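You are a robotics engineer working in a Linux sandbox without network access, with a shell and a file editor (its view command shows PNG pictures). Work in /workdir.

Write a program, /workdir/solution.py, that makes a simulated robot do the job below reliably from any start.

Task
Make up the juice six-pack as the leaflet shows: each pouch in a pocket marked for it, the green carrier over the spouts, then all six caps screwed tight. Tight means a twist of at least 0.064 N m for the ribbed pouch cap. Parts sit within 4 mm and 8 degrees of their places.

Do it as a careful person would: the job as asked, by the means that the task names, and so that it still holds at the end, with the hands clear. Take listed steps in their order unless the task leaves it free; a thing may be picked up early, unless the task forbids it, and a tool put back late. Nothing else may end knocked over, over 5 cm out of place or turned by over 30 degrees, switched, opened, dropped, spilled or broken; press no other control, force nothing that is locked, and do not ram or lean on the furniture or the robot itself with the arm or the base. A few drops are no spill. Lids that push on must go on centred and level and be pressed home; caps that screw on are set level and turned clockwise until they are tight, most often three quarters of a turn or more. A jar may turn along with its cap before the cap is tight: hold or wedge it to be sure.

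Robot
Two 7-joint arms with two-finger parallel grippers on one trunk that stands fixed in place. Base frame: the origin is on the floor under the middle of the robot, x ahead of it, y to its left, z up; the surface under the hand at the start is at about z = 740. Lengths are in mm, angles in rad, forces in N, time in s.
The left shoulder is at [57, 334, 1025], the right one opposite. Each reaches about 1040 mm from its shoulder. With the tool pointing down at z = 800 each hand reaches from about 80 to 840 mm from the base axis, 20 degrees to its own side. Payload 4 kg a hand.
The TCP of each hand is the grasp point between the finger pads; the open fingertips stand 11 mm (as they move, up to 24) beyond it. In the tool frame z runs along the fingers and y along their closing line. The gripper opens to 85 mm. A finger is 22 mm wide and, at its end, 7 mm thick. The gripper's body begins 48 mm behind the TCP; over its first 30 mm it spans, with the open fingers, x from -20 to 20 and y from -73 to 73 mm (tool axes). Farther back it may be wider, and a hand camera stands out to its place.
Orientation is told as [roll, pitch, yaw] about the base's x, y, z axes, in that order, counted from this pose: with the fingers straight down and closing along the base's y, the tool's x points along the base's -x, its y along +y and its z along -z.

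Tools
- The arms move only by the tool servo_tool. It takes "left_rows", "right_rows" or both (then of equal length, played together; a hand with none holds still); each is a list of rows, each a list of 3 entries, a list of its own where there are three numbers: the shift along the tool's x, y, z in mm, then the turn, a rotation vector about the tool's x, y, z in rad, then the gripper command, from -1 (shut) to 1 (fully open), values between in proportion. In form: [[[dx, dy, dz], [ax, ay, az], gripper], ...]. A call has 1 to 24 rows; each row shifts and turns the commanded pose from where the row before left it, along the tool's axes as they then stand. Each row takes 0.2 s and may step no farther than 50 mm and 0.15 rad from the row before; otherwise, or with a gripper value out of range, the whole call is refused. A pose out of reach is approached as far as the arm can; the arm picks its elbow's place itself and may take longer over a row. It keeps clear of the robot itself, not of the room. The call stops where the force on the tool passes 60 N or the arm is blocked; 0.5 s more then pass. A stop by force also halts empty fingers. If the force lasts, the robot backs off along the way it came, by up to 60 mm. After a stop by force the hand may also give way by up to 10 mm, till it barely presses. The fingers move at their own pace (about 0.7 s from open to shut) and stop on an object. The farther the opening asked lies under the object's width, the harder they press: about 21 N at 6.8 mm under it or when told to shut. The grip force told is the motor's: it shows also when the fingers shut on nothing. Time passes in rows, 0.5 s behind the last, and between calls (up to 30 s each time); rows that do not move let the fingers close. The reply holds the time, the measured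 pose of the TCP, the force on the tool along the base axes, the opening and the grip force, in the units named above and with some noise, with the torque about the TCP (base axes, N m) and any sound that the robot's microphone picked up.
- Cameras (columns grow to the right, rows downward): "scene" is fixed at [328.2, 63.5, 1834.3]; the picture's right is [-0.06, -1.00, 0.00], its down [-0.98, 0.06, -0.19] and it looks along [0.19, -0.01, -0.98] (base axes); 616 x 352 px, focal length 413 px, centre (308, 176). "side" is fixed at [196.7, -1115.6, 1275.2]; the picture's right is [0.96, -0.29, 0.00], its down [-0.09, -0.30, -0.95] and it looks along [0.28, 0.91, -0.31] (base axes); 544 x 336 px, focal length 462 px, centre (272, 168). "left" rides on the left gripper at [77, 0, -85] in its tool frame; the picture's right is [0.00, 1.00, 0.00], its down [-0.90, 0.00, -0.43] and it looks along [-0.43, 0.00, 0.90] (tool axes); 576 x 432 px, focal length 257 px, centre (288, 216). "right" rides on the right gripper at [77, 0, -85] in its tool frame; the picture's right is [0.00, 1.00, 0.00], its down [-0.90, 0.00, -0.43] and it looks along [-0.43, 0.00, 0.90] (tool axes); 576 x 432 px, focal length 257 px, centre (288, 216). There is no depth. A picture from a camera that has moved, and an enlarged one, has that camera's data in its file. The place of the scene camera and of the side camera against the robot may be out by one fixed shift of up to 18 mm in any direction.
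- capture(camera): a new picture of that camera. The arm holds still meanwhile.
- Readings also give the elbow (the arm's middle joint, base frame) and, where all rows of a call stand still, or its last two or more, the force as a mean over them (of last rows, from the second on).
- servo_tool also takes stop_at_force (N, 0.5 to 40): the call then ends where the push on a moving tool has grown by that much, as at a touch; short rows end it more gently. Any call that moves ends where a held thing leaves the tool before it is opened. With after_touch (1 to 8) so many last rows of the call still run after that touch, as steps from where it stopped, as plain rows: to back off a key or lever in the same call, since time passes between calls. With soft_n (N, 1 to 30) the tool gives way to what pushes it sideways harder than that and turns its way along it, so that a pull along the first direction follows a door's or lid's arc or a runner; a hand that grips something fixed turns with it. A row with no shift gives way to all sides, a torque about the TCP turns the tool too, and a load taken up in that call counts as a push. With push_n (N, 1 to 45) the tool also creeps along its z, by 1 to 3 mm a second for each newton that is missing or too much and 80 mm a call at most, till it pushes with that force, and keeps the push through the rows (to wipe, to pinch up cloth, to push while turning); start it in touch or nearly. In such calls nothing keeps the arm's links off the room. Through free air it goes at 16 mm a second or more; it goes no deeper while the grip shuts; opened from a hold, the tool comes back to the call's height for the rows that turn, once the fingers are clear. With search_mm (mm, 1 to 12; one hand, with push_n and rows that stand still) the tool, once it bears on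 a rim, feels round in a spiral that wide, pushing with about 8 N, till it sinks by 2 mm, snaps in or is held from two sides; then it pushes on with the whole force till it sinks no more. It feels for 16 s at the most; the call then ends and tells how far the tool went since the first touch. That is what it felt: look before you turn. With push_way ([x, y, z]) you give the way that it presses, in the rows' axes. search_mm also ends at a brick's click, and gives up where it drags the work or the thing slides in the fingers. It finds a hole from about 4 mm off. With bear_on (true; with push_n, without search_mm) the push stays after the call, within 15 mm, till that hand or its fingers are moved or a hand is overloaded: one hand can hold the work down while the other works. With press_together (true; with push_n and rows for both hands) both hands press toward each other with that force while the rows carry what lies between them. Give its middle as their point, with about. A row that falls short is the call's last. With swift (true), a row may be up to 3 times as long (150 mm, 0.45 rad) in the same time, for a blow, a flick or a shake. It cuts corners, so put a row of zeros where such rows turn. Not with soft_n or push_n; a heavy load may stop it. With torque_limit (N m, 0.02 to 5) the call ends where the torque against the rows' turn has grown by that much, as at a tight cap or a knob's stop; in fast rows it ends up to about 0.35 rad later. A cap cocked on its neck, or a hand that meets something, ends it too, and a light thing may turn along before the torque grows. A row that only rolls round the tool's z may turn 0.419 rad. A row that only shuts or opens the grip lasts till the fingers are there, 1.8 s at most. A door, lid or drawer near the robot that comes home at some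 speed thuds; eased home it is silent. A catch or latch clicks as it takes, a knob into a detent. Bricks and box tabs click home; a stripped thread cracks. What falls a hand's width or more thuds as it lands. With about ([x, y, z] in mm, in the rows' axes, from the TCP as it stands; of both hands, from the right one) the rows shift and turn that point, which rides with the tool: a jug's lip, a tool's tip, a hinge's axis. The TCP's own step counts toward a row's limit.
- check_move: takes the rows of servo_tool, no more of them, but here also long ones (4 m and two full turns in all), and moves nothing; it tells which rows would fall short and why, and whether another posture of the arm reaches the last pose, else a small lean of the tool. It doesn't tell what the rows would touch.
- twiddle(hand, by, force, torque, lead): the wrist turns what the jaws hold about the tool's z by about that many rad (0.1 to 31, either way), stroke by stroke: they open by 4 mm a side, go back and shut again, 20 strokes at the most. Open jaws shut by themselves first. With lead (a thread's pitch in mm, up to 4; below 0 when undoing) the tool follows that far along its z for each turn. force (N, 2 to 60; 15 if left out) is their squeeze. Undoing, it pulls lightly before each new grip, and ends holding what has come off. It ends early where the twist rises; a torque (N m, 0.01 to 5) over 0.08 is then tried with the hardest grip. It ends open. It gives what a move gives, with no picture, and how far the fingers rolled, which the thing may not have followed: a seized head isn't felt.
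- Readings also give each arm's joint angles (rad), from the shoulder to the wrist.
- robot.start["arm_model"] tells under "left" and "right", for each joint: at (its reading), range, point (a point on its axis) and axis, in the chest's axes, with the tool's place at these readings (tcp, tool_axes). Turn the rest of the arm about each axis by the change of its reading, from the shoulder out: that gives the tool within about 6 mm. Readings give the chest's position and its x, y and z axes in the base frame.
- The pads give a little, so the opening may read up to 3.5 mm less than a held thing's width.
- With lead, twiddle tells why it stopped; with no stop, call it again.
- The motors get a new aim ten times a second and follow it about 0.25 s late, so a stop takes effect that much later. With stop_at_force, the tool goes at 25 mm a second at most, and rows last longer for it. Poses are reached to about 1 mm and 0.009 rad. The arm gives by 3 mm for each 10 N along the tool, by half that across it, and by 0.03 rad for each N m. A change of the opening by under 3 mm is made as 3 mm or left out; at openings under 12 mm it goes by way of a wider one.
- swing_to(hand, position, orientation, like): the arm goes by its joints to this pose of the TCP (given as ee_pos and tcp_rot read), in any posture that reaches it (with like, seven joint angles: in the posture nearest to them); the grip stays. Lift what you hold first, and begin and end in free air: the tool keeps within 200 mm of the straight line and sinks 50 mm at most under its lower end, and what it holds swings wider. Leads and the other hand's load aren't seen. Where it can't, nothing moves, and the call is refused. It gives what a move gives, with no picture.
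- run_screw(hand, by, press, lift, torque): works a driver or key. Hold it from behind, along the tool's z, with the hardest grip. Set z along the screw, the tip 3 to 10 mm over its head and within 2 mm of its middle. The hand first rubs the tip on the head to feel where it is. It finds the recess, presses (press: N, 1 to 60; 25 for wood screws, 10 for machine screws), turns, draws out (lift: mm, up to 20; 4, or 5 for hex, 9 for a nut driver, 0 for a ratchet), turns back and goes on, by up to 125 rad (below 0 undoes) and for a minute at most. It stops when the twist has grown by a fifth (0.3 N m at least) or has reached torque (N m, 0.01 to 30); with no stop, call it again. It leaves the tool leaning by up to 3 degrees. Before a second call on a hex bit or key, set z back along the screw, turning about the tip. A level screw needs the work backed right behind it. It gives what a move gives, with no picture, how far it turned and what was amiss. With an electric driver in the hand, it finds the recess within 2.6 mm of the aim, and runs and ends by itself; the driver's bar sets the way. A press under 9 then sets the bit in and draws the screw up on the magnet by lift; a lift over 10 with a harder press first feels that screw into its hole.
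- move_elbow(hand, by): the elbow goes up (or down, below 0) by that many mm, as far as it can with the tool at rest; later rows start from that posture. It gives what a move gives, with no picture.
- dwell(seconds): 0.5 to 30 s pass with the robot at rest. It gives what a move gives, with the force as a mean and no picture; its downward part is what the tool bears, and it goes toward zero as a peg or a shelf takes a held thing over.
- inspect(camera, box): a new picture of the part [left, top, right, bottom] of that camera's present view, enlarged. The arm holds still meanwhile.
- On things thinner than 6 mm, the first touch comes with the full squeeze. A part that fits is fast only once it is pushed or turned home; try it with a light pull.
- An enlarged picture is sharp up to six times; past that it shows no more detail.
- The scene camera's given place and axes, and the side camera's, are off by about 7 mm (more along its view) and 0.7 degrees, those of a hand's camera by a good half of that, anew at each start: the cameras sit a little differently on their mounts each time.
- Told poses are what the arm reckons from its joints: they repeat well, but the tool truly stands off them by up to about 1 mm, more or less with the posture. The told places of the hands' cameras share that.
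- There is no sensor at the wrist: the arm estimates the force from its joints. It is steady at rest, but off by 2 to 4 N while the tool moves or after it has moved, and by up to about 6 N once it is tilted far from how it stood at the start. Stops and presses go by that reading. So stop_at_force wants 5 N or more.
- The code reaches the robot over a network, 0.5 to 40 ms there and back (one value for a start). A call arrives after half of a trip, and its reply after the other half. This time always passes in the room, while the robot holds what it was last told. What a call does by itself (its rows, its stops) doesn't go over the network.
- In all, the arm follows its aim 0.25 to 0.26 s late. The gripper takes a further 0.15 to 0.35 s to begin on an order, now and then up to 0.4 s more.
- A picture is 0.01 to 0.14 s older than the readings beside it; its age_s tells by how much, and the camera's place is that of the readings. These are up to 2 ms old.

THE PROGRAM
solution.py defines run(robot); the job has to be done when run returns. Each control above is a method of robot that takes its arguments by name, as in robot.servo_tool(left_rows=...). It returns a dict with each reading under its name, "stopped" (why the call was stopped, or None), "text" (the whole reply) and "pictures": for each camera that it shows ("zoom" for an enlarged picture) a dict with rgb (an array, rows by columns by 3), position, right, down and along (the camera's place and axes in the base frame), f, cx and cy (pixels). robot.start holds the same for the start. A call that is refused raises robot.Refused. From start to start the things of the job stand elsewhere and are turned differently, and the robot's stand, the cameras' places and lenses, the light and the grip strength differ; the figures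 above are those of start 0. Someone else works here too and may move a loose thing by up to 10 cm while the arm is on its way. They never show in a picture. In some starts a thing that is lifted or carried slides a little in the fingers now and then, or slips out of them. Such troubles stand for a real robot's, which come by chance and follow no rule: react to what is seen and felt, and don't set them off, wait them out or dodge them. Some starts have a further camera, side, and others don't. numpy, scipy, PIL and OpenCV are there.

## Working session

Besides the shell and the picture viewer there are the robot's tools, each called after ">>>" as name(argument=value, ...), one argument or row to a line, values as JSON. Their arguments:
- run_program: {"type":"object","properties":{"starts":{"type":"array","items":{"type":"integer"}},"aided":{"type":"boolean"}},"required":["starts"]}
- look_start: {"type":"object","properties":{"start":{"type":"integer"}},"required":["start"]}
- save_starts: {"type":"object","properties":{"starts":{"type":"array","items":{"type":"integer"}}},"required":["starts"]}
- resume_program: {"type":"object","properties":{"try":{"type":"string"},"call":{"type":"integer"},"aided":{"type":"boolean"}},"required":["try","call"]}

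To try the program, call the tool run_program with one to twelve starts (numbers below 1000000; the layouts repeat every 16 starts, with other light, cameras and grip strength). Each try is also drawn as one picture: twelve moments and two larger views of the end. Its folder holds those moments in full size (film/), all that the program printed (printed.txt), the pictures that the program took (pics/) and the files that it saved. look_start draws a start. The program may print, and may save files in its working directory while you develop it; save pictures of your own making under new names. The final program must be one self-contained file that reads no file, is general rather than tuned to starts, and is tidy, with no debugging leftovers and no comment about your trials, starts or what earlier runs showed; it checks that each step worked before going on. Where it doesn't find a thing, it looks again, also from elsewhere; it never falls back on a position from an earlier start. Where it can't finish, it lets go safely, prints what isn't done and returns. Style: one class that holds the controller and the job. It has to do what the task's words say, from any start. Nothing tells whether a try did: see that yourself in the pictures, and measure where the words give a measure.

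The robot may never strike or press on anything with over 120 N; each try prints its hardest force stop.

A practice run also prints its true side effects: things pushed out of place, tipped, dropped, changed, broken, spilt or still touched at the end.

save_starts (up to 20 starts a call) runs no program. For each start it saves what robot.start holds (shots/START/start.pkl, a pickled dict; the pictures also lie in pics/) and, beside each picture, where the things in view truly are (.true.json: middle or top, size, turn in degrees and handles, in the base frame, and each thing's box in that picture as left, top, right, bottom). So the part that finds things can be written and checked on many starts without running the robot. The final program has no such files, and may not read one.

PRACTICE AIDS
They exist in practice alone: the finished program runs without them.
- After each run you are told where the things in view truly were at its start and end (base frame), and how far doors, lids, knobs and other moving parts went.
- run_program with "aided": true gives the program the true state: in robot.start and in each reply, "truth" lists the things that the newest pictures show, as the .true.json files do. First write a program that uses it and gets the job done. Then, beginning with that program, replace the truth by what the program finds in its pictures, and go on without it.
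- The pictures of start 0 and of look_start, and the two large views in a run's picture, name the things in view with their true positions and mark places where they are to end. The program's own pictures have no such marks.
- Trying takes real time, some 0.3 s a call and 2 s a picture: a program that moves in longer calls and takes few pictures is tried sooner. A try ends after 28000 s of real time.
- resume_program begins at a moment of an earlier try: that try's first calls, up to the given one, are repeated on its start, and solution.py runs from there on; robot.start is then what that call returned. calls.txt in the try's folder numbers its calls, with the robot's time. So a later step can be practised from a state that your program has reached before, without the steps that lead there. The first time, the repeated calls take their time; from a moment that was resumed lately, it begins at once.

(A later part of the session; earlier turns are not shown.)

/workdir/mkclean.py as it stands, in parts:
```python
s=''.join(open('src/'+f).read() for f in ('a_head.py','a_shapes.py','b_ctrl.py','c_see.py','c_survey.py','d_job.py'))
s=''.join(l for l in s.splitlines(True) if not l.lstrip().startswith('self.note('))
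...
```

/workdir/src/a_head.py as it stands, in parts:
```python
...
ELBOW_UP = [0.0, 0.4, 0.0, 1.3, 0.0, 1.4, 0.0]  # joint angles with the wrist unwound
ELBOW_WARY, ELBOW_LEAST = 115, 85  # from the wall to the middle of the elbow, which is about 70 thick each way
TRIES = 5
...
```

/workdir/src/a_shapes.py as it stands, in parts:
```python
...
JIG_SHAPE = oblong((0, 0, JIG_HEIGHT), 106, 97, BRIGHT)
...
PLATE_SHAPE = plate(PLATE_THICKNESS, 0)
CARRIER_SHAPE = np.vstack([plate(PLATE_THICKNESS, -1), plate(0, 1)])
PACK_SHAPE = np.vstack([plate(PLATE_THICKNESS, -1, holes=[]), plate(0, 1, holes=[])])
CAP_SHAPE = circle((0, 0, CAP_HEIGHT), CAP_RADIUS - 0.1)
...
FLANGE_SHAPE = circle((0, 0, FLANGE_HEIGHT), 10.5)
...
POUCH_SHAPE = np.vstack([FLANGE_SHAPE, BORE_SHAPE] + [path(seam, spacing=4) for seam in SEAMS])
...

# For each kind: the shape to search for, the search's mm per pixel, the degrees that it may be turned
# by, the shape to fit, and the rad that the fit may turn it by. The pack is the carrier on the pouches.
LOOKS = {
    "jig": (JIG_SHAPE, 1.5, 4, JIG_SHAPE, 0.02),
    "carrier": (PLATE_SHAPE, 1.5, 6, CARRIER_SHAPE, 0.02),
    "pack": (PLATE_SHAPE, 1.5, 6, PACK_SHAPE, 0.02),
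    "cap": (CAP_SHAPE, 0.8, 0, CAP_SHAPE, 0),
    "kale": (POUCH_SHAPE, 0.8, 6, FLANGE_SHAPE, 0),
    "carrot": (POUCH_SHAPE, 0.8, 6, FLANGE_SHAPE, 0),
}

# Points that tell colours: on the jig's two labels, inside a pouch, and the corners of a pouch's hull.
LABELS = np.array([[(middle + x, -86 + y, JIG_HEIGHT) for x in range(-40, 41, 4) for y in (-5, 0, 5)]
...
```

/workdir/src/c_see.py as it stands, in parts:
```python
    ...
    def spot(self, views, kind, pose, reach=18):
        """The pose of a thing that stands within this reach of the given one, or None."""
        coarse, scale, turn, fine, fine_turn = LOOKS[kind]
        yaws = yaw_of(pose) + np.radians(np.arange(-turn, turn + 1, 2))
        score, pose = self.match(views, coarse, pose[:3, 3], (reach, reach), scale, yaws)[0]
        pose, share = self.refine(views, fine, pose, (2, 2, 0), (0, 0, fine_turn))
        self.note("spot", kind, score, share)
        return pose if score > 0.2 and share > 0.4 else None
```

View /tmp/loc.png

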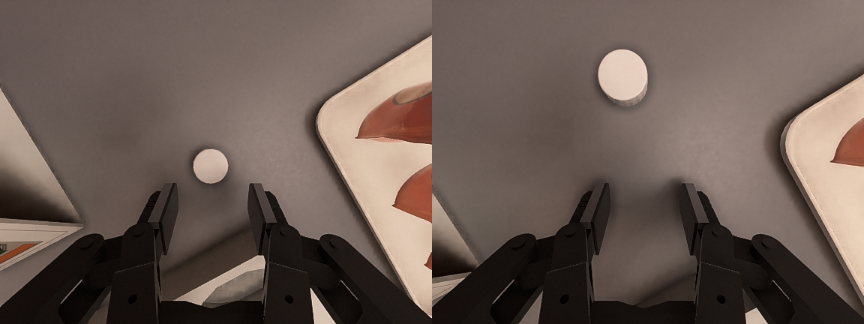

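```bash
cd /workdir && python3 - <<'EOF'
def sub(f,a,b,n=1):
    s=open('src/'+f).read(); assert s.count(a)==n,(f,a,s.count(a)); open('src/'+f,'w').write(s.replace(a,b))
sub('a_shapes.py','''# For each kind: the shape to search for, the search's mm per pixel, the degrees that it may be turned
# by, the shape to fit, and the rad that the fit may turn it by. The pack is the carrier on the pouches.
LOOKS = {
    "jig": (JIG_SHAPE, 1.5, 4, JIG_SHAPE, 0.02),
    "carrier": (PLATE_SHAPE, 1.5, 6, CARRIER_SHAPE, 0.02),
    "pack": (PLATE_SHAPE, 1.5, 6, PACK_SHAPE, 0.02),
    "cap": (CAP_SHAPE, 0.8, 0, CAP_SHAPE, 0),
    "kale": (POUCH_SHAPE, 0.8, 6, FLANGE_SHAPE, 0),
    "carrot": (POUCH_SHAPE, 0.8, 6, FLANGE_SHAPE, 0),
}
''','''# For each kind: the shape to search for, the search's mm per pixel, the degrees that it may be turned
# by, the least score that counts, the shape to fit, and the rad that the fit may turn it by. The pack
# is the carrier on the pouches.
LOOKS = {
    "jig": (JIG_SHAPE, 1.5, 4, 0.2, JIG_SHAPE, 0.02),
    "carrier": (PLATE_SHAPE, 1.5, 6, 0.2, CARRIER_SHAPE, 0.02),
    "pack": (PLATE_SHAPE, 1.5, 6, 0.2, PACK_SHAPE, 0.02),
    "cap": (CAP_SHAPE, 0.8, 0, 0.35, CAP_SHAPE, 0),
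    "kale": (POUCH_SHAPE, 0.8, 6, 0.2, FLANGE_SHAPE, 0),
    "carrot": (POUCH_SHAPE, 0.8, 6, 0.2, FLANGE_SHAPE, 0),
}
''')
sub('c_see.py','coarse, scale, turn, fine, fine_turn = LOOKS[kind]','coarse, scale, turn, least, fine, fine_turn = LOOKS[kind]')
sub('c_see.py','if score > 0.2 and share > 0.4','if score > least and share > 0.4')
sub('a_head.py','# from the wall to the middle of the elbow, which is about 70 thick each way','# gaps from the wall to the middle of the elbow, whose radius is about 70')
EOF
python3 mkclean.py && python3 -c "import solution" && awk 'length > 120' solution.py; grep -n "LOOKS" solution.py; cp solution.py candidate_027.py
```

```text
192:LOOKS = {
677:        coarse, scale, turn, least, fine, fine_turn = LOOKS[kind]
778:        near = self.match(views, LOOKS[kind][0], top.pose[:3, 3], (150, 150), 3, yaws)[0][1]
```

>>> run_program(
  starts=[80,81,82,83,84,85,86,87,88,89,90,91],
)

```text
start 80: the program ran to its end; ended at 799 s after 379 calls; force stops 0; side effects: none; picture: runs/027_start80/film.png
truly, at the start (base frame, mm): pouch jig middle [639.0, 88.0, 762.0], turned -83.0 degrees; uncapped kale pouch middle [585.0, -270.0, 806.0], turned -87.0 degrees; uncapped kale pouch middle [655.0, -270.0, 806.0], turned -92.0 degrees; uncapped kale pouch middle [725.0, -270.0, 806.0], turned -89.0 degrees; uncapped carrot pouch middle [585.0, -150.0, 806.0], turned -93.0 degrees; uncapped carrot pouch middle [655.0, -150.0, 806.0], turned -88.0 degrees; uncapped carrot pouch middle [725.0, -150.0, 806.0], turned -90.0 degrees; pouch carrier middle [676.0, 333.0, 761.0], turned -89.0 degrees; ribbed pouch cap middle [488.0, 54.0, 749.0], turned -126.0 degrees; ribbed pouch cap middle [464.0, 232.0, 749.0], turned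 114.0 degrees; ribbed pouch cap middle [513.0, 319.0, 749.0], turned -79.0 degrees; ribbed pouch cap middle [392.0, 360.0, 749.0], turned -148.0 degrees; ribbed pouch cap middle [482.0, 157.0, 749.0], turned 132.0 degrees; ribbed pouch cap middle [342.0, 246.0, 749.0], turned -44.0 degrees; pouch tray middle [655.0, -210.0, 748.0], turned -90.0 degrees; cheese potato middle [523.0, -425.0, 764.0], turned 1.0 degrees
truly, at the end (base frame, mm): pouch jig middle [639.0, 88.0, 762.0], turned -83.0 degrees; uncapped kale pouch middle [585.0, 136.0, 816.0], turned -88.0 degrees; uncapped kale pouch middle [643.0, 142.0, 816.0], turned -86.0 degrees; uncapped kale pouch middle [701.0, 149.0, 816.0], turned -86.0 degrees; uncapped carrot pouch middle [598.0, 30.0, 816.0], turned -86.0 degrees; uncapped carrot pouch middle [655.0, 38.0, 816.0], turned -86.0 degrees; uncapped carrot pouch middle [713.0, 44.0, 816.0], turned -87.0 degrees; pouch carrier middle [649.0, 90.0, 881.0], turned -84.0 degrees; ribbed pouch cap middle [701.0, 149.0, 873.0], turned 63.0 degrees; ribbed pouch cap middle [655.0, 38.0, 873.0], turned -86.0 degrees; ribbed pouch cap middle [713.0, 44.0, 873.0], turned 76.0 degrees; ribbed pouch cap middle [585.0, 136.0, 873.0], turned 6.0 degrees; ribbed pouch cap middle [643.0, 142.0, 873.0], turned -31.0 degrees; ribbed pouch cap middle [598.0, 30.0, 873.0], turned 162.0 degrees; cheese potato middle [525.0, -594.0, 764.0], turned -177.0 degrees; cheese potato middle [525.0, -508.0, 764.0], turned 176.0 degrees
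The six-pack is made up.

start 81: the program ran to its end; ended at 855 s after 405 calls; force stops 0; side effects: none; picture: runs/027_start81/film.png
truly, at the start (base frame, mm): pouch jig middle [705.0, 92.0, 762.0], turned -88.0 degrees; uncapped kale pouch middle [580.0, -258.0, 806.0], turned -86.0 degrees; uncapped kale pouch middle [650.0, -257.0, 806.0], turned -91.0 degrees; uncapped kale pouch middle [720.0, -257.0, 806.0], turned -88.0 degrees; uncapped carrot pouch middle [579.0, -138.0, 806.0], turned -92.0 degrees; uncapped carrot pouch middle [649.0, -137.0, 806.0], turned -87.0 degrees; uncapped carrot pouch middle [719.0, -137.0, 806.0], turned -89.0 degrees; pouch carrier middle [718.0, 343.0, 761.0], turned -68.0 degrees; ribbed pouch cap middle [519.0, 48.0, 749.0], turned -34.0 degrees; ribbed pouch cap middle [528.0, 269.0, 749.0], turned 160.0 degrees; ribbed pouch cap middle [455.0, 304.0, 749.0], turned -175.0 degrees; ribbed pouch cap middle [600.0, 480.0, 749.0], turned 129.0 degrees; ribbed pouch cap middle [539.0, 117.0, 749.0], turned 147.0 degrees; ribbed pouch cap middle [880.0, 15.0, 749.0], turned -174.0 degrees; cheese potato middle [625.0, -594.0, 764.0], turned -177.0 degrees; cheese potato middle [625.0, -508.0, 764.0], turned 176.0 degrees
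truly, at the end (base frame, mm): pouch jig middle [705.0, 92.0, 762.0], turned -88.0 degrees; uncapped kale pouch middle [656.0, 144.0, 816.0], turned -90.0 degrees; uncapped kale pouch middle [713.0, 147.0, 816.0], turned -91.0 degrees; uncapped kale pouch middle [772.0, 145.0, 816.0], turned -91.0 degrees; uncapped carrot pouch middle [659.0, 38.0, 816.0], turned -92.0 degrees; uncapped carrot pouch middle [717.0, 41.0, 816.0], turned -92.0 degrees; uncapped carrot pouch middle [774.0, 42.0, 816.0], turned -92.0 degrees; pouch carrier middle [714.0, 92.0, 881.0], turned -88.0 degrees; ribbed pouch cap middle [772.0, 145.0, 873.0], turned 157.0 degrees; ribbed pouch cap middle [717.0, 41.0, 873.0], turned -34.0 degrees; ribbed pouch cap middle [713.0, 147.0, 873.0], turned -16.0 degrees; ribbed pouch cap middle [656.0, 144.0, 873.0], turned -122.0 degrees; ribbed pouch cap middle [774.0, 42.0, 873.0], turned -36.0 degrees; ribbed pouch cap middle [659.0, 38.0, 873.0], turned 39.0 degrees; cheese potato middle [625.0, -594.0, 764.0], turned -177.0 degrees; cheese potato middle [625.0, -508.0, 764.0], turned 176.0 degrees
The six-pack is made up.

start 82: the program ran to its end; ended at 820 s after 396 calls; force stops 0; side effects: none; picture: runs/027_start82/film.png
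truly, at the start (base frame, mm): pouch jig middle [621.0, 2.0, 762.0], turned -91.0 degrees; uncapped kale pouch middle [494.0, -363.0, 806.0], turned -85.0 degrees; uncapped kale pouch middle [564.0, -360.0, 806.0], turned -90.0 degrees; uncapped kale pouch middle [634.0, -358.0, 806.0], turned -87.0 degrees; uncapped carrot pouch middle [489.0, -243.0, 806.0], turned -91.0 degrees; uncapped carrot pouch middle [559.0, -240.0, 806.0], turned -86.0 degrees; uncapped carrot pouch middle [629.0, -238.0, 806.0], turned -88.0 degrees; pouch carrier middle [696.0, 228.0, 761.0], turned -88.0 degrees; ribbed pouch cap middle [456.0, -103.0, 749.0], turned -158.0 degrees; ribbed pouch cap middle [762.0, 66.0, 749.0], turned -52.0 degrees; ribbed pouch cap middle [401.0, 6.0, 749.0], turned 176.0 degrees; ribbed pouch cap middle [472.0, 182.0, 749.0], turned 23.0 degrees; ribbed pouch cap middle [479.0, 26.0, 749.0], turned 94.0 degrees; ribbed pouch cap middle [529.0, 181.0, 749.0], turned -168.0 degrees; pouch tray middle [561.0, -300.0, 748.0], turned -88.0 degrees; cheese potato middle [523.0, -525.0, 764.0], turned 1.0 degrees
truly, at the end (base frame, mm): pouch jig middle [621.0, 2.0, 762.0], turned -91.0 degrees; uncapped kale pouch middle [574.0, 56.0, 816.0], turned -94.0 degrees; uncapped kale pouch middle [631.0, 54.0, 816.0], turned -95.0 degrees; uncapped kale pouch middle [689.0, 53.0, 816.0], turned -93.0 degrees; uncapped carrot pouch middle [572.0, -50.0, 816.0], turned -95.0 degrees; uncapped carrot pouch middle [629.0, -50.0, 816.0], turned -94.0 degrees; uncapped carrot pouch middle [688.0, -53.0, 816.0], turned -95.0 degrees; pouch carrier middle [629.0, 1.0, 881.0], turned -91.0 degrees; ribbed pouch cap middle [631.0, 54.0, 873.0], turned 37.0 degrees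; ribbed pouch cap middle [574.0, 56.0, 873.0], turned 46.0 degrees; ribbed pouch cap middle [688.0, -53.0, 873.0], turned 3.0 degrees; ribbed pouch cap middle [689.0, 53.0, 873.0], turned -157.0 degrees; ribbed pouch cap middle [572.0, -50.0, 873.0], turned -90.0 degrees; ribbed pouch cap middle [629.0, -50.0, 873.0], turned -2.0 degrees; cheese potato middle [523.0, -525.0, 764.0], turned 1.0 degrees; cheese potato middle [525.0, -608.0, 764.0], turned 176.0 degrees
The six-pack is made up.

start 83: the program ran to its end; ended at 811 s after 375 calls; force stops 0; side effects: none; picture: runs/027_start83/film.png
truly, at the start (base frame, mm): pouch jig middle [602.0, 74.0, 762.0], turned -91.0 degrees; uncapped kale pouch middle [577.0, -261.0, 806.0], turned -88.0 degrees; uncapped kale pouch middle [647.0, -262.0, 806.0], turned -93.0 degrees; uncapped kale pouch middle [717.0, -263.0, 806.0], turned -90.0 degrees; uncapped carrot pouch middle [578.0, -141.0, 806.0], turned -94.0 degrees; uncapped carrot pouch middle [648.0, -142.0, 806.0], turned -89.0 degrees; uncapped carrot pouch middle [718.0, -143.0, 806.0], turned -91.0 degrees; pouch carrier middle [690.0, 314.0, 761.0], turned -89.0 degrees; ribbed pouch cap middle [434.0, 184.0, 749.0], turned 111.0 degrees; ribbed pouch cap middle [439.0, 314.0, 749.0], turned 56.0 degrees; ribbed pouch cap middle [748.0, 182.0, 749.0], turned 120.0 degrees; ribbed pouch cap middle [501.0, 241.0, 749.0], turned 13.0 degrees; ribbed pouch cap middle [447.0, 480.0, 749.0], turned 107.0 degrees; ribbed pouch cap middle [558.0, 250.0, 749.0], turned -87.0 degrees; pouch tray middle [648.0, -202.0, 748.0], turned -91.0 degrees; leaflet middle [893.0, 279.0, 873.0], turned -90.0 degrees
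truly, at the end (base frame, mm): pouch jig middle [602.0, 74.0, 762.0], turned -91.0 degrees; uncapped kale pouch middle [556.0, 128.0, 816.0], turned -95.0 degrees; uncapped kale pouch middle [614.0, 127.0, 816.0], turned -95.0 degrees; uncapped kale pouch middle [672.0, 126.0, 816.0], turned -95.0 degrees; uncapped carrot pouch middle [553.0, 22.0, 816.0], turned -95.0 degrees; uncapped carrot pouch middle [611.0, 20.0, 816.0], turned -95.0 degrees; uncapped carrot pouch middle [669.0, 20.0, 816.0], turned -95.0 degrees; pouch carrier middle [612.0, 73.0, 881.0], turned -92.0 degrees; ribbed pouch cap middle [669.0, 20.0, 873.0], turned -82.0 degrees; ribbed pouch cap middle [614.0, 127.0, 873.0], turned -148.0 degrees; ribbed pouch cap middle [556.0, 128.0, 873.0], turned -83.0 degrees; ribbed pouch cap middle [611.0, 20.0, 873.0], turned 159.0 degrees; ribbed pouch cap middle [553.0, 22.0, 873.0], turned 158.0 degrees; ribbed pouch cap middle [672.0, 126.0, 873.0], turned 82.0 degrees; cheese potato middle [525.0, -594.0, 764.0], turned -177.0 degrees; cheese potato middle [525.0, -508.0, 764.0], turned 176.0 degrees
The six-pack is made up.

start 84: the program ran to its end; ended at 797 s after 375 calls; force stops 0; side effects: none; picture: runs/027_start84/film.png
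truly, at the start (base frame, mm): pouch jig middle [672.0, 87.0, 762.0], turned 83.0 degrees; uncapped kale pouch middle [573.0, -252.0, 806.0], turned -93.0 degrees; uncapped kale pouch middle [643.0, -260.0, 806.0], turned -98.0 degrees; uncapped kale pouch middle [712.0, -267.0, 806.0], turned -95.0 degrees; uncapped carrot pouch middle [585.0, -133.0, 806.0], turned -99.0 degrees; uncapped carrot pouch middle [655.0, -140.0, 806.0], turned -94.0 degrees; uncapped carrot pouch middle [724.0, -147.0, 806.0], turned -96.0 degrees; pouch carrier middle [736.0, 311.0, 761.0], turned -87.0 degrees; ribbed pouch cap middle [439.0, 181.0, 749.0], turned -136.0 degrees; ribbed pouch cap middle [496.0, 290.0, 749.0], turned -104.0 degrees; ribbed pouch cap middle [556.0, 271.0, 749.0], turned -42.0 degrees; ribbed pouch cap middle [504.0, 119.0, 749.0], turned -139.0 degrees; ribbed pouch cap middle [712.0, 433.0, 749.0], turned 73.0 degrees; ribbed pouch cap middle [599.0, 410.0, 749.0], turned 55.0 degrees; cheese potato middle [575.0, -594.0, 764.0], turned -177.0 degrees; cheese potato middle [575.0, -508.0, 764.0], turned 176.0 degrees
truly, at the end (base frame, mm): pouch jig middle [672.0, 87.0, 762.0], turned 83.0 degrees; uncapped kale pouch middle [598.0, 44.0, 816.0], turned -101.0 degrees; uncapped kale pouch middle [656.0, 37.0, 816.0], turned -100.0 degrees; uncapped kale pouch middle [713.0, 29.0, 816.0], turned -100.0 degrees; uncapped carrot pouch middle [611.0, 149.0, 816.0], turned -100.0 degrees; uncapped carrot pouch middle [668.0, 142.0, 816.0], turned -101.0 degrees; uncapped carrot pouch middle [726.0, 135.0, 816.0], turned -101.0 degrees; pouch carrier middle [662.0, 88.0, 881.0], turned -97.0 degrees; ribbed pouch cap middle [726.0, 135.0, 873.0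], turned 50.0 degrees; ribbed pouch cap middle [713.0, 29.0, 873.0], turned 54.0 degrees; ribbed pouch cap middle [668.0, 142.0, 873.0], turned 124.0 degrees; ribbed pouch cap middle [611.0, 149.0, 873.0], turned 67.0 degrees; ribbed pouch cap middle [598.0, 44.0, 873.0], turned 170.0 degrees; ribbed pouch cap middle [656.0, 37.0, 873.0], turned -167.0 degrees; cheese potato middle [575.0, -594.0, 764.0], turned -177.0 degrees; cheese potato middle [575.0, -508.0, 764.0], turned 176.0 degrees
The six-pack is made up.

start 85: the program ran to its end; ended at 806 s after 390 calls; force stops 0; side effects: none; picture: runs/027_start85/film.png
truly, at the start (base frame, mm): pouch jig middle [636.0, 48.0, 762.0], turned -79.0 degrees; uncapped kale pouch middle [607.0, -299.0, 806.0], turned -87.0 degrees; uncapped kale pouch middle [677.0, -299.0, 806.0], turned -92.0 degrees; uncapped kale pouch middle [747.0, -299.0, 806.0], turned -89.0 degrees; uncapped carrot pouch middle [607.0, -179.0, 806.0], turned -93.0 degrees; uncapped carrot pouch middle [677.0, -179.0, 806.0], turned -88.0 degrees; uncapped carrot pouch middle [747.0, -179.0, 806.0], turned -90.0 degrees; pouch carrier middle [745.0, 332.0, 761.0], turned -95.0 degrees; ribbed pouch cap middle [516.0, 332.0, 749.0], turned -174.0 degrees; ribbed pouch cap middle [463.0, 1.0, 749.0], turned -10.0 degrees; ribbed pouch cap middle [565.0, 303.0, 749.0], turned -4.0 degrees; ribbed pouch cap middle [443.0, 70.0, 749.0], turned 45.0 degrees; ribbed pouch cap middle [614.0, 399.0, 749.0], turned 106.0 degrees; ribbed pouch cap middle [433.0, 229.0, 749.0], turned 170.0 degrees; pouch tray middle [677.0, -239.0, 748.0], turned -90.0 degrees; cheese potato middle [573.0, -475.0, 764.0], turned 1.0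 degrees
truly, at the end (base frame, mm): pouch jig middle [636.0, 48.0, 762.0], turned -79.0 degrees; uncapped kale pouch middle [579.0, 91.0, 816.0], turned -81.0 degrees; uncapped kale pouch middle [636.0, 102.0, 816.0], turned -81.0 degrees; uncapped kale pouch middle [692.0, 115.0, 816.0], turned -80.0 degrees; uncapped carrot pouch middle [599.0, -13.0, 816.0], turned -83.0 degrees; uncapped carrot pouch middle [656.0, 0.0, 816.0], turned -81.0 degrees; uncapped carrot pouch middle [712.0, 11.0, 816.0], turned -81.0 degrees; pouch carrier middle [645.0, 51.0, 881.0], turned -78.0 degrees; ribbed pouch cap middle [656.0, 0.0, 873.0], turned -24.0 degrees; ribbed pouch cap middle [692.0, 115.0, 873.0], turned -171.0 degrees; ribbed pouch cap middle [712.0, 11.0, 873.0], turned 165.0 degrees; ribbed pouch cap middle [599.0, -13.0, 873.0], turned -139.0 degrees; ribbed pouch cap middle [579.0, 91.0, 873.0], turned -157.0 degrees; ribbed pouch cap middle [636.0, 102.0, 873.0], turned -10.0 degrees; cheese potato middle [575.0, -558.0, 764.0], turned 176.0 degrees; cheese potato middle [573.0, -475.0, 764.0], turned 1.0 degrees
The six-pack is made up.

start 86: the program ran to its end; ended at 794 s after 377 calls; force stops 0; side effects: none; picture: runs/027_start86/film.png
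truly, at the start (base frame, mm): pouch jig middle [651.0, -8.0, 762.0], turned -92.0 degrees; uncapped kale pouch middle [465.0, -354.0, 806.0], turned -83.0 degrees; uncapped kale pouch middle [534.0, -349.0, 806.0], turned -88.0 degrees; uncapped kale pouch middle [604.0, -344.0, 806.0], turned -85.0 degrees; uncapped carrot pouch middle [456.0, -234.0, 806.0], turned -89.0 degrees; uncapped carrot pouch middle [526.0, -229.0, 806.0], turned -84.0 degrees; uncapped carrot pouch middle [596.0, -224.0, 806.0], turned -86.0 degrees; pouch carrier middle [599.0, 253.0, 761.0], turned -85.0 degrees; ribbed pouch cap middle [407.0, -66.0, 749.0], turned -159.0 degrees; ribbed pouch cap middle [478.0, -49.0, 749.0], turned 4.0 degrees; ribbed pouch cap middle [431.0, 375.0, 749.0], turned -38.0 degrees; ribbed pouch cap middle [512.0, 117.0, 749.0], turned -13.0 degrees; ribbed pouch cap middle [463.0, 112.0, 749.0], turned 163.0 degrees; ribbed pouch cap middle [350.0, 99.0, 749.0], turned -2.0 degrees; pouch tray middle [530.0, -289.0, 748.0], turned -86.0 degrees
truly, at the end (base frame, mm): pouch jig middle [651.0, -8.0, 762.0], turned -92.0 degrees; uncapped kale pouch middle [605.0, 47.0, 816.0], turned -95.0 degrees; uncapped kale pouch middle [662.0, 46.0, 816.0], turned -95.0 degrees; uncapped kale pouch middle [721.0, 43.0, 816.0], turned -95.0 degrees; uncapped carrot pouch middle [602.0, -59.0, 816.0], turned -94.0 degrees; uncapped carrot pouch middle [659.0, -61.0, 816.0], turned -96.0 degrees; uncapped carrot pouch middle [717.0, -61.0, 816.0], turned -94.0 degrees; pouch carrier middle [660.0, -9.0, 881.0], turned -91.0 degrees; ribbed pouch cap middle [717.0, -61.0, 873.0], turned 39.0 degrees; ribbed pouch cap middle [721.0, 43.0, 873.0], turned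 -159.0 degrees; ribbed pouch cap middle [602.0, -59.0, 873.0], turned 9.0 degrees; ribbed pouch cap middle [605.0, 47.0, 873.0], turned -175.0 degrees; ribbed pouch cap middle [659.0, -61.0, 873.0], turned -42.0 degrees; ribbed pouch cap middle [662.0, 46.0, 873.0], turned -175.0 degrees; cheese potato middle [523.0, -525.0, 764.0], turned 1.0 degrees; cheese potato middle [525.0, -608.0, 764.0], turned 176.0 degrees
The six-pack is made up.

start 87: the program ran to its end; ended at 905 s after 432 calls; force stops 0; side effects: none; picture: runs/027_start87/film.png
truly, at the start (base frame, mm): pouch jig middle [609.0, 31.0, 762.0], turned 85.0 degrees; uncapped kale pouch middle [505.0, -321.0, 806.0], turned -87.0 degrees; uncapped kale pouch middle [575.0, -321.0, 806.0], turned -92.0 degrees; uncapped kale pouch middle [645.0, -322.0, 806.0], turned -89.0 degrees; uncapped carrot pouch middle [505.0, -201.0, 806.0], turned -93.0 degrees; uncapped carrot pouch middle [575.0, -201.0, 806.0], turned -88.0 degrees; uncapped carrot pouch middle [645.0, -202.0, 806.0], turned -90.0 degrees; pouch carrier middle [687.0, 244.0, 761.0], turned -91.0 degrees; ribbed pouch cap middle [526.0, 424.0, 749.0], turned 111.0 degrees; ribbed pouch cap middle [546.0, 368.0, 749.0], turned 60.0 degrees; ribbed pouch cap middle [380.0, -6.0, 749.0], turned 170.0 degrees; ribbed pouch cap middle [356.0, 314.0, 749.0], turned -79.0 degrees; ribbed pouch cap middle [747.0, 64.0, 749.0], turned -174.0 degrees; ribbed pouch cap middle [391.0, 148.0, 749.0], turned 52.0 degrees; pouch tray middle [575.0, -261.0, 748.0], turned -90.0 degrees; leaflet middle [890.0, 224.0, 873.0], turned -90.0 degrees
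truly, at the end (base frame, mm): pouch jig middle [609.0, 31.0, 762.0], turned 85.0 degrees; uncapped kale pouch middle [537.0, -14.0, 816.0], turned -98.0 degrees; uncapped kale pouch middle [594.0, -20.0, 816.0], turned -99.0 degrees; uncapped kale pouch middle [652.0, -26.0, 816.0], turned -98.0 degrees; uncapped carrot pouch middle [547.0, 91.0, 816.0], turned -98.0 degrees; uncapped carrot pouch middle [605.0, 86.0, 816.0], turned -98.0 degrees; uncapped carrot pouch middle [662.0, 80.0, 816.0], turned -99.0 degrees; pouch carrier middle [601.0, 32.0, 881.0], turned -95.0 degrees; ribbed pouch cap middle [547.0, 91.0, 873.0], turned -163.0 degrees; ribbed pouch cap middle [594.0, -20.0, 873.0], turned -157.0 degrees; ribbed pouch cap middle [605.0, 86.0, 873.0], turned 20.0 degrees; ribbed pouch cap middle [536.0, -14.0, 873.0], turned -161.0 degrees; ribbed pouch cap middle [652.0, -26.0, 873.0], turned -36.0 degrees; ribbed pouch cap middle [662.0, 80.0, 873.0], turned -120.0 degrees; cheese potato middle [525.0, -558.0, 764.0], turned 176.0 degrees; cheese potato middle [523.0, -475.0, 764.0], turned 1.0 degrees
The six-pack is made up.

start 88: the program ran to its end; ended at 843 s after 396 calls; force stops 0; side effects: none; picture: runs/027_start88/film.png
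truly, at the start (base frame, mm): pouch jig middle [562.0, 159.0, 762.0], turned 177.0 degrees; uncapped kale pouch middle [644.0, -206.0, 806.0], turned -71.0 degrees; uncapped kale pouch middle [711.0, -187.0, 806.0], turned -76.0 degrees; uncapped kale pouch middle [779.0, -168.0, 806.0], turned -73.0 degrees; uncapped carrot pouch middle [611.0, -90.0, 806.0], turned -77.0 degrees; uncapped carrot pouch middle [679.0, -71.0, 806.0], turned -72.0 degrees; uncapped carrot pouch middle [746.0, -52.0, 806.0], turned -74.0 degrees; pouch carrier middle [665.0, 375.0, 761.0], turned 85.0 degrees; ribbed pouch cap middle [501.0, 442.0, 749.0], turned -97.0 degrees; ribbed pouch cap middle [406.0, 104.0, 749.0], turned -120.0 degrees; ribbed pouch cap middle [515.0, 494.0, 749.0], turned -104.0 degrees; ribbed pouch cap middle [363.0, 410.0, 749.0], turned 146.0 degrees; ribbed pouch cap middle [611.0, 545.0, 749.0], turned -5.0 degrees; ribbed pouch cap middle [706.0, 144.0, 749.0], turned -78.0 degrees; pouch tray middle [695.0, -129.0, 748.0], turned -74.0 degrees; cheese potato middle [523.0, -375.0, 764.0], turned 1.0 degrees
truly, at the end (base frame, mm): pouch jig middle [562.0, 159.0, 762.0], turned 177.0 degrees; uncapped kale pouch middle [611.0, 88.0, 816.0], turned -8.0 degrees; uncapped kale pouch middle [614.0, 146.0, 816.0], turned -7.0 degrees; uncapped kale pouch middle [618.0, 204.0, 816.0], turned -7.0 degrees; uncapped carrot pouch middle [505.0, 95.0, 816.0], turned -7.0 degrees; uncapped carrot pouch middle [508.0, 152.0, 816.0], turned -7.0 degrees; uncapped carrot pouch middle [512.0, 210.0, 816.0], turned -7.0 degrees; pouch carrier middle [561.0, 148.0, 881.0], turned -4.0 degrees; ribbed pouch cap middle [618.0, 204.0, 873.0], turned 30.0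 degrees; ribbed pouch cap middle [614.0, 146.0, 873.0], turned 66.0 degrees; ribbed pouch cap middle [611.0, 88.0, 873.0], turned 1.0 degrees; ribbed pouch cap middle [505.0, 95.0, 873.0], turned 32.0 degrees; ribbed pouch cap middle [508.0, 152.0, 873.0], turned 81.0 degrees; ribbed pouch cap middle [512.0, 210.0, 873.0], turned 68.0 degrees; cheese potato middle [525.0, -544.0, 764.0], turned -177.0 degrees; cheese potato middle [525.0, -458.0, 764.0], turned 176.0 degrees
The six-pack is made up.

start 89: the program ran to its end; ended at 800 s after 383 calls; force stops 0; side effects: none; picture: runs/027_start89/film.png
truly, at the start (base frame, mm): pouch jig middle [632.0, -37.0, 762.0], turned -88.0 degrees; uncapped kale pouch middle [508.0, -380.0, 806.0], turned -87.0 degrees; uncapped kale pouch middle [578.0, -380.0, 806.0], turned -92.0 degrees; uncapped kale pouch middle [648.0, -380.0, 806.0], turned -89.0 degrees; uncapped carrot pouch middle [508.0, -260.0, 806.0], turned -93.0 degrees; uncapped carrot pouch middle [578.0, -260.0, 806.0], turned -88.0 degrees; uncapped carrot pouch middle [648.0, -260.0, 806.0], turned -90.0 degrees; pouch carrier middle [623.0, 269.0, 761.0], turned -85.0 degrees; ribbed pouch cap middle [388.0, 301.0, 749.0], turned -4.0 degrees; ribbed pouch cap middle [351.0, -74.0, 749.0], turned -5.0 degrees; ribbed pouch cap middle [547.0, 137.0, 749.0], turned 81.0 degrees; ribbed pouch cap middle [463.0, 70.0, 749.0], turned -111.0 degrees; ribbed pouch cap middle [403.0, 66.0, 749.0], turned 36.0 degrees; ribbed pouch cap middle [426.0, 200.0, 749.0], turned -33.0 degrees; pouch tray middle [578.0, -320.0, 748.0], turned -90.0 degrees; cheese potato middle [523.0, -525.0, 764.0], turned 1.0 degrees
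truly, at the end (base frame, mm): pouch jig middle [632.0, -37.0, 762.0], turned -88.0 degrees; uncapped kale pouch middle [583.0, 15.0, 816.0], turned -92.0 degrees; uncapped kale pouch middle [641.0, 17.0, 816.0], turned -92.0 degrees; uncapped kale pouch middle [699.0, 17.0, 816.0], turned -91.0 degrees; uncapped carrot pouch middle [586.0, -92.0, 816.0], turned -91.0 degrees; uncapped carrot pouch middle [643.0, -90.0, 816.0], turned -91.0 degrees; uncapped carrot pouch middle [701.0, -87.0, 816.0], turned -91.0 degrees; pouch carrier middle [644.0, -36.0, 881.0], turned -88.0 degrees; ribbed pouch cap middle [583.0, 15.0, 873.0], turned 152.0 degrees; ribbed pouch cap middle [643.0, -90.0, 873.0], turned 151.0 degrees; ribbed pouch cap middle [699.0, 17.0, 873.0], turned -121.0 degrees; ribbed pouch cap middle [641.0, 17.0, 873.0], turned 45.0 degrees; ribbed pouch cap middle [701.0, -87.0, 873.0], turned -177.0 degrees; ribbed pouch cap middle [586.0, -92.0, 873.0], turned 176.0 degrees; cheese potato middle [523.0, -525.0, 764.0], turned 1.0 degrees; cheese potato middle [525.0, -608.0, 764.0], turned 176.0 degrees
The six-pack is made up.

start 90: the program ran to its end; ended at 801 s after 384 calls; force stops 0; side effects: none; picture: runs/027_start90/film.png
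truly, at the start (base frame, mm): pouch jig middle [636.0, 19.0, 762.0], turned -94.0 degrees; uncapped kale pouch middle [641.0, -306.0, 806.0], turned -85.0 degrees; uncapped kale pouch middle [711.0, -304.0, 806.0], turned -90.0 degrees; uncapped kale pouch middle [781.0, -303.0, 806.0], turned -87.0 degrees; uncapped carrot pouch middle [638.0, -186.0, 806.0], turned -91.0 degrees; uncapped carrot pouch middle [708.0, -184.0, 806.0], turned -86.0 degrees; uncapped carrot pouch middle [778.0, -183.0, 806.0], turned -88.0 degrees; pouch carrier middle [671.0, 308.0, 761.0], turned -104.0 degrees; ribbed pouch cap middle [488.0, 72.0, 749.0], turned 107.0 degrees; ribbed pouch cap middle [434.0, 160.0, 749.0], turned 100.0 degrees; ribbed pouch cap middle [544.0, 319.0, 749.0], turned -95.0 degrees; ribbed pouch cap middle [433.0, -1.0, 749.0], turned -119.0 degrees; ribbed pouch cap middle [373.0, 339.0, 749.0], turned -44.0 degrees; ribbed pouch cap middle [512.0, 200.0, 749.0], turned -164.0 degrees; cheese potato middle [523.0, -475.0, 764.0], turned 1.0 degrees; pouch tray middle [710.0, -244.0, 748.0], turned -88.0 degrees
truly, at the end (base frame, mm): pouch jig middle [636.0, 19.0, 762.0], turned -94.0 degrees; uncapped kale pouch middle [591.0, 73.0, 816.0], turned -95.0 degrees; uncapped kale pouch middle [649.0, 69.0, 816.0], turned -95.0 degrees; uncapped kale pouch middle [707.0, 68.0, 816.0], turned -96.0 degrees; uncapped carrot pouch middle [585.0, -33.0, 816.0], turned -97.0 degrees; uncapped carrot pouch middle [643.0, -36.0, 816.0], turned -96.0 degrees; uncapped carrot pouch middle [700.0, -40.0, 816.0], turned -95.0 degrees; pouch carrier middle [646.0, 17.0, 881.0], turned -93.0 degrees; ribbed pouch cap middle [591.0, 73.0, 873.0], turned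 -55.0 degrees; ribbed pouch cap middle [649.0, 69.0, 873.0], turned -72.0 degrees; ribbed pouch cap middle [707.0, 68.0, 873.0], turned 72.0 degrees; ribbed pouch cap middle [700.0, -40.0, 873.0], turned 70.0 degrees; ribbed pouch cap middle [585.0, -33.0, 873.0], turned -127.0 degrees; ribbed pouch cap middle [643.0, -36.0, 873.0], turned 3.0 degrees; cheese potato middle [525.0, -558.0, 764.0], turned 176.0 degrees; cheese potato middle [523.0, -475.0, 764.0], turned 1.0 degrees
The six-pack is made up.

start 91: the program ran to its end; ended at 816 s after 379 calls; force stops 0; side effects: none; picture: runs/027_start91/film.png
truly, at the start (base frame, mm): pouch jig middle [617.0, 39.0, 762.0], turned -25.0 degrees; uncapped kale pouch middle [643.0, -313.0, 806.0], turned -83.0 degrees; uncapped kale pouch middle [712.0, -308.0, 806.0], turned -88.0 degrees; uncapped kale pouch middle [782.0, -303.0, 806.0], turned -85.0 degrees; uncapped carrot pouch middle [634.0, -194.0, 806.0], turned -89.0 degrees; uncapped carrot pouch middle [704.0, -189.0, 806.0], turned -84.0 degrees; uncapped carrot pouch middle [774.0, -184.0, 806.0], turned -86.0 degrees; pouch carrier middle [673.0, 276.0, 761.0], turned -90.0 degrees; ribbed pouch cap middle [385.0, 1.0, 749.0], turned -168.0 degrees; ribbed pouch cap middle [386.0, 335.0, 749.0], turned 64.0 degrees; ribbed pouch cap middle [551.0, 316.0, 749.0], turned -136.0 degrees; ribbed pouch cap middle [546.0, 404.0, 749.0], turned -164.0 degrees; ribbed pouch cap middle [491.0, 254.0, 749.0], turned -170.0 degrees; ribbed pouch cap middle [428.0, 117.0, 749.0], turned 88.0 degrees; cheese potato middle [525.0, -558.0, 764.0], turned 176.0 degrees; cheese potato middle [523.0, -475.0, 764.0], turned 1.0 degrees
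truly, at the end (base frame, mm): pouch jig middle [617.0, 39.0, 762.0], turned -25.0 degrees; uncapped kale pouch middle [548.0, 18.0, 816.0], turned -29.0 degrees; uncapped kale pouch middle [573.0, 71.0, 816.0], turned -28.0 degrees; uncapped kale pouch middle [597.0, 123.0, 816.0], turned -29.0 degrees; uncapped carrot pouch middle [644.0, -27.0, 816.0], turned -28.0 degrees; uncapped carrot pouch middle [668.0, 26.0, 816.0], turned -29.0 degrees; uncapped carrot pouch middle [693.0, 78.0, 816.0], turned -28.0 degrees; pouch carrier middle [621.0, 47.0, 881.0], turned 154.0 degrees; ribbed pouch cap middle [597.0, 123.0, 873.0], turned 38.0 degrees; ribbed pouch cap middle [548.0, 18.0, 873.0], turned -145.0 degrees; ribbed pouch cap middle [644.0, -27.0, 873.0], turned 10.0 degrees; ribbed pouch cap middle [573.0, 71.0, 873.0], turned -57.0 degrees; ribbed pouch cap middle [693.0, 78.0, 873.0], turned -5.0 degrees; ribbed pouch cap middle [668.0, 26.0, 873.0], turned -91.0 degrees; cheese potato middle [525.0, -558.0, 764.0], turned 176.0 degrees; cheese potato middle [523.0, -475.0, 764.0], turned 1.0 degrees
The six-pack is made up.
```

```bash
cd /workdir && cmp solution.py candidate_027.py && cmp solution.py runs/027_start80/solution.py && echo "same file"
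```

```text
same file
```

>>> run_program(
  starts=[92,93,94,95],
)

```text
start 92: the program ran to its end; ended at 831 s after 392 calls; force stops 0; side effects: none; picture: runs/028_start92/film.png
truly, at the start (base frame, mm): pouch jig middle [597.0, 80.0, 762.0], turned -92.0 degrees; uncapped kale pouch middle [528.0, -251.0, 806.0], turned -93.0 degrees; uncapped kale pouch middle [597.0, -258.0, 806.0], turned -98.0 degrees; uncapped kale pouch middle [667.0, -266.0, 806.0], turned -95.0 degrees; uncapped carrot pouch middle [541.0, -131.0, 806.0], turned -99.0 degrees; uncapped carrot pouch middle [610.0, -139.0, 806.0], turned -94.0 degrees; uncapped carrot pouch middle [680.0, -147.0, 806.0], turned -96.0 degrees; pouch carrier middle [687.0, 315.0, 761.0], turned -90.0 degrees; ribbed pouch cap middle [538.0, 300.0, 749.0], turned -112.0 degrees; ribbed pouch cap middle [452.0, -17.0, 749.0], turned -151.0 degrees; ribbed pouch cap middle [550.0, 375.0, 749.0], turned 107.0 degrees; ribbed pouch cap middle [446.0, 316.0, 749.0], turned 143.0 degrees; ribbed pouch cap middle [748.0, 104.0, 749.0], turned -128.0 degrees; ribbed pouch cap middle [430.0, 433.0, 749.0], turned -84.0 degrees; cheese potato middle [523.0, -425.0, 764.0], turned 1.0 degrees; pouch tray middle [604.0, -199.0, 748.0], turned -96.0 degrees
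truly, at the end (base frame, mm): pouch jig middle [597.0, 80.0, 762.0], turned -92.0 degrees; uncapped kale pouch middle [552.0, 135.0, 816.0], turned -96.0 degrees; uncapped kale pouch middle [609.0, 133.0, 816.0], turned -96.0 degrees; uncapped kale pouch middle [668.0, 130.0, 816.0], turned -95.0 degrees; uncapped carrot pouch middle [547.0, 30.0, 816.0], turned -96.0 degrees; uncapped carrot pouch middle [605.0, 27.0, 816.0], turned -96.0 degrees; uncapped carrot pouch middle [663.0, 25.0, 816.0], turned -96.0 degrees; pouch carrier middle [606.0, 78.0, 881.0], turned -93.0 degrees; ribbed pouch cap middle [663.0, 25.0, 873.0], turned 35.0 degrees; ribbed pouch cap middle [605.0, 27.0, 873.0], turned 16.0 degrees; ribbed pouch cap middle [610.0, 133.0, 873.0], turned -96.0 degrees; ribbed pouch cap middle [668.0, 130.0, 873.0], turned -60.0 degrees; ribbed pouch cap middle [552.0, 135.0, 873.0], turned -32.0 degrees; ribbed pouch cap middle [547.0, 30.0, 873.0], turned 52.0 degrees; cheese potato middle [525.0, -594.0, 764.0], turned -177.0 degrees; cheese potato middle [525.0, -508.0, 764.0], turned 176.0 degrees
The six-pack is made up.

start 93: the program ran to its end; ended at 843 s after 400 calls; force stops 0; side effects: none; picture: runs/028_start93/film.png
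truly, at the start (base frame, mm): pouch jig middle [678.0, -14.0, 762.0], turned -23.0 degrees; uncapped kale pouch middle [625.0, -379.0, 806.0], turned -80.0 degrees; uncapped kale pouch middle [694.0, -370.0, 806.0], turned -85.0 degrees; uncapped kale pouch middle [764.0, -361.0, 806.0], turned -82.0 degrees; uncapped carrot pouch middle [609.0, -260.0, 806.0], turned -86.0 degrees; uncapped carrot pouch middle [679.0, -251.0, 806.0], turned -81.0 degrees; uncapped carrot pouch middle [748.0, -242.0, 806.0], turned -83.0 degrees; pouch carrier middle [737.0, 215.0, 761.0], turned -90.0 degrees; ribbed pouch cap middle [579.0, 351.0, 749.0], turned -127.0 degrees; ribbed pouch cap middle [428.0, 273.0, 749.0], turned 0.0 degrees; ribbed pouch cap middle [494.0, 50.0, 749.0], turned 19.0 degrees; ribbed pouch cap middle [462.0, 208.0, 749.0], turned -3.0 degrees; ribbed pouch cap middle [446.0, 348.0, 749.0], turned -14.0 degrees; ribbed pouch cap middle [470.0, 117.0, 749.0], turned 33.0 degrees; pouch tray middle [687.0, -311.0, 748.0], turned -83.0 degrees; cheese potato middle [573.0, -526.0, 764.0], turned 1.0 degrees
truly, at the end (base frame, mm): pouch jig middle [678.0, -14.0, 762.0], turned -23.0 degrees; uncapped kale pouch middle [610.0, -37.0, 816.0], turned -28.0 degrees; uncapped kale pouch middle [633.0, 16.0, 816.0], turned -27.0 degrees; uncapped kale pouch middle [657.0, 70.0, 816.0], turned -26.0 degrees; uncapped carrot pouch middle [708.0, -79.0, 816.0], turned -26.0 degrees; uncapped carrot pouch middle [731.0, -26.0, 816.0], turned -26.0 degrees; uncapped carrot pouch middle [754.0, 27.0, 816.0], turned -26.0 degrees; pouch carrier middle [682.0, -5.0, 881.0], turned 156.0 degrees; ribbed pouch cap middle [708.0, -79.0, 873.0], turned -20.0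 degrees; ribbed pouch cap middle [657.0, 70.0, 873.0], turned 168.0 degrees; ribbed pouch cap middle [754.0, 27.0, 873.0], turned -143.0 degrees; ribbed pouch cap middle [633.0, 16.0, 873.0], turned 163.0 degrees; ribbed pouch cap middle [610.0, -37.0, 873.0], turned 72.0 degrees; ribbed pouch cap middle [731.0, -26.0, 873.0], turned -140.0 degrees; cheese potato middle [573.0, -526.0, 764.0], turned 1.0 degrees; cheese potato middle [575.0, -608.0, 764.0], turned 176.0 degrees
The six-pack is made up.

start 94: the program ran to its end; ended at 827 s after 397 calls; force stops 0; side effects: none; picture: runs/028_start94/film.png
truly, at the start (base frame, mm): pouch jig middle [660.0, 65.0, 762.0], turned -92.0 degrees; uncapped kale pouch middle [591.0, -268.0, 806.0], turned -86.0 degrees; uncapped kale pouch middle [661.0, -267.0, 806.0], turned -91.0 degrees; uncapped kale pouch middle [731.0, -265.0, 806.0], turned -88.0 degrees; uncapped carrot pouch middle [589.0, -148.0, 806.0], turned -92.0 degrees; uncapped carrot pouch middle [659.0, -147.0, 806.0], turned -87.0 degrees; uncapped carrot pouch middle [729.0, -145.0, 806.0], turned -89.0 degrees; pouch carrier middle [670.0, 308.0, 761.0], turned -87.0 degrees; ribbed pouch cap middle [496.0, 268.0, 749.0], turned -50.0 degrees; ribbed pouch cap middle [476.0, -33.0, 749.0], turned -142.0 degrees; ribbed pouch cap middle [456.0, 78.0, 749.0], turned -125.0 degrees; ribbed pouch cap middle [416.0, 133.0, 749.0], turned -18.0 degrees; ribbed pouch cap middle [453.0, 344.0, 749.0], turned -135.0 degrees; ribbed pouch cap middle [591.0, 461.0, 749.0], turned 9.0 degrees; cheese potato middle [523.0, -425.0, 764.0], turned 1.0 degrees; pouch tray middle [660.0, -207.0, 748.0], turned -89.0 degrees
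truly, at the end (base frame, mm): pouch jig middle [660.0, 65.0, 762.0], turned -92.0 degrees; uncapped kale pouch middle [614.0, 119.0, 816.0], turned -96.0 degrees; uncapped kale pouch middle [672.0, 117.0, 816.0], turned -96.0 degrees; uncapped kale pouch middle [730.0, 116.0, 816.0], turned -96.0 degrees; uncapped carrot pouch middle [610.0, 14.0, 816.0], turned -95.0 degrees; uncapped carrot pouch middle [668.0, 12.0, 816.0], turned -96.0 degrees; uncapped carrot pouch middle [726.0, 10.0, 816.0], turned -97.0 degrees; pouch carrier middle [670.0, 65.0, 881.0], turned -91.0 degrees; ribbed pouch cap middle [668.0, 12.0, 873.0], turned 106.0 degrees; ribbed pouch cap middle [726.0, 10.0, 873.0], turned 52.0 degrees; ribbed pouch cap middle [730.0, 116.0, 873.0], turned 61.0 degrees; ribbed pouch cap middle [672.0, 117.0, 873.0], turned 167.0 degrees; ribbed pouch cap middle [614.0, 119.0, 873.0], turned 22.0 degrees; ribbed pouch cap middle [610.0, 14.0, 873.0], turned 95.0 degrees; cheese potato middle [525.0, -594.0, 764.0], turned -177.0 degrees; cheese potato middle [525.0, -508.0, 764.0], turned 176.0 degrees
The six-pack is made up.

start 95: the program ran to its end; ended at 871 s after 422 calls; force stops 0; side effects: none; picture: runs/028_start95/film.png
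truly, at the start (base frame, mm): pouch jig middle [616.0, 97.0, 762.0], turned -90.0 degrees; uncapped kale pouch middle [605.0, -265.0, 806.0], turned -85.0 degrees; uncapped kale pouch middle [675.0, -262.0, 806.0], turned -90.0 degrees; uncapped kale pouch middle [745.0, -260.0, 806.0], turned -87.0 degrees; uncapped carrot pouch middle [600.0, -145.0, 806.0], turned -91.0 degrees; uncapped carrot pouch middle [670.0, -143.0, 806.0], turned -86.0 degrees; uncapped carrot pouch middle [740.0, -140.0, 806.0], turned -88.0 degrees; pouch carrier middle [643.0, 331.0, 761.0], turned -91.0 degrees; ribbed pouch cap middle [499.0, 361.0, 749.0], turned 62.0 degrees; ribbed pouch cap middle [428.0, 249.0, 749.0], turned 14.0 degrees; ribbed pouch cap middle [459.0, 66.0, 749.0], turned -93.0 degrees; ribbed pouch cap middle [385.0, 430.0, 749.0], turned 49.0 degrees; ribbed pouch cap middle [766.0, 24.0, 749.0], turned -50.0 degrees; ribbed pouch cap middle [366.0, 348.0, 749.0], turned -145.0 degrees; cheese potato middle [525.0, -594.0, 764.0], turned -177.0 degrees; cheese potato middle [525.0, -508.0, 764.0], turned 176.0 degrees
truly, at the end (base frame, mm): pouch jig middle [616.0, 97.0, 762.0], turned -90.0 degrees; uncapped kale pouch middle [568.0, 150.0, 816.0], turned -95.0 degrees; uncapped kale pouch middle [626.0, 150.0, 816.0], turned -94.0 degrees; uncapped kale pouch middle [684.0, 149.0, 816.0], turned -94.0 degrees; uncapped carrot pouch middle [567.0, 44.0, 816.0], turned -94.0 degrees; uncapped carrot pouch middle [625.0, 45.0, 816.0], turned -94.0 degrees; uncapped carrot pouch middle [683.0, 44.0, 816.0], turned -94.0 degrees; pouch carrier middle [626.0, 96.0, 881.0], turned -90.0 degrees; ribbed pouch cap middle [626.0, 150.0, 873.0], turned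 -142.0 degrees; ribbed pouch cap middle [625.0, 45.0, 873.0], turned 170.0 degrees; ribbed pouch cap middle [683.0, 44.0, 873.0], turned 57.0 degrees; ribbed pouch cap middle [568.0, 150.0, 873.0], turned -177.0 degrees; ribbed pouch cap middle [684.0, 149.0, 873.0], turned 56.0 degrees; ribbed pouch cap middle [567.0, 44.0, 873.0], turned 111.0 degrees; cheese potato middle [525.0, -594.0, 764.0], turned -177.0 degrees; cheese potato middle [525.0, -508.0, 764.0], turned 176.0 degrees
The six-pack is made up.
```

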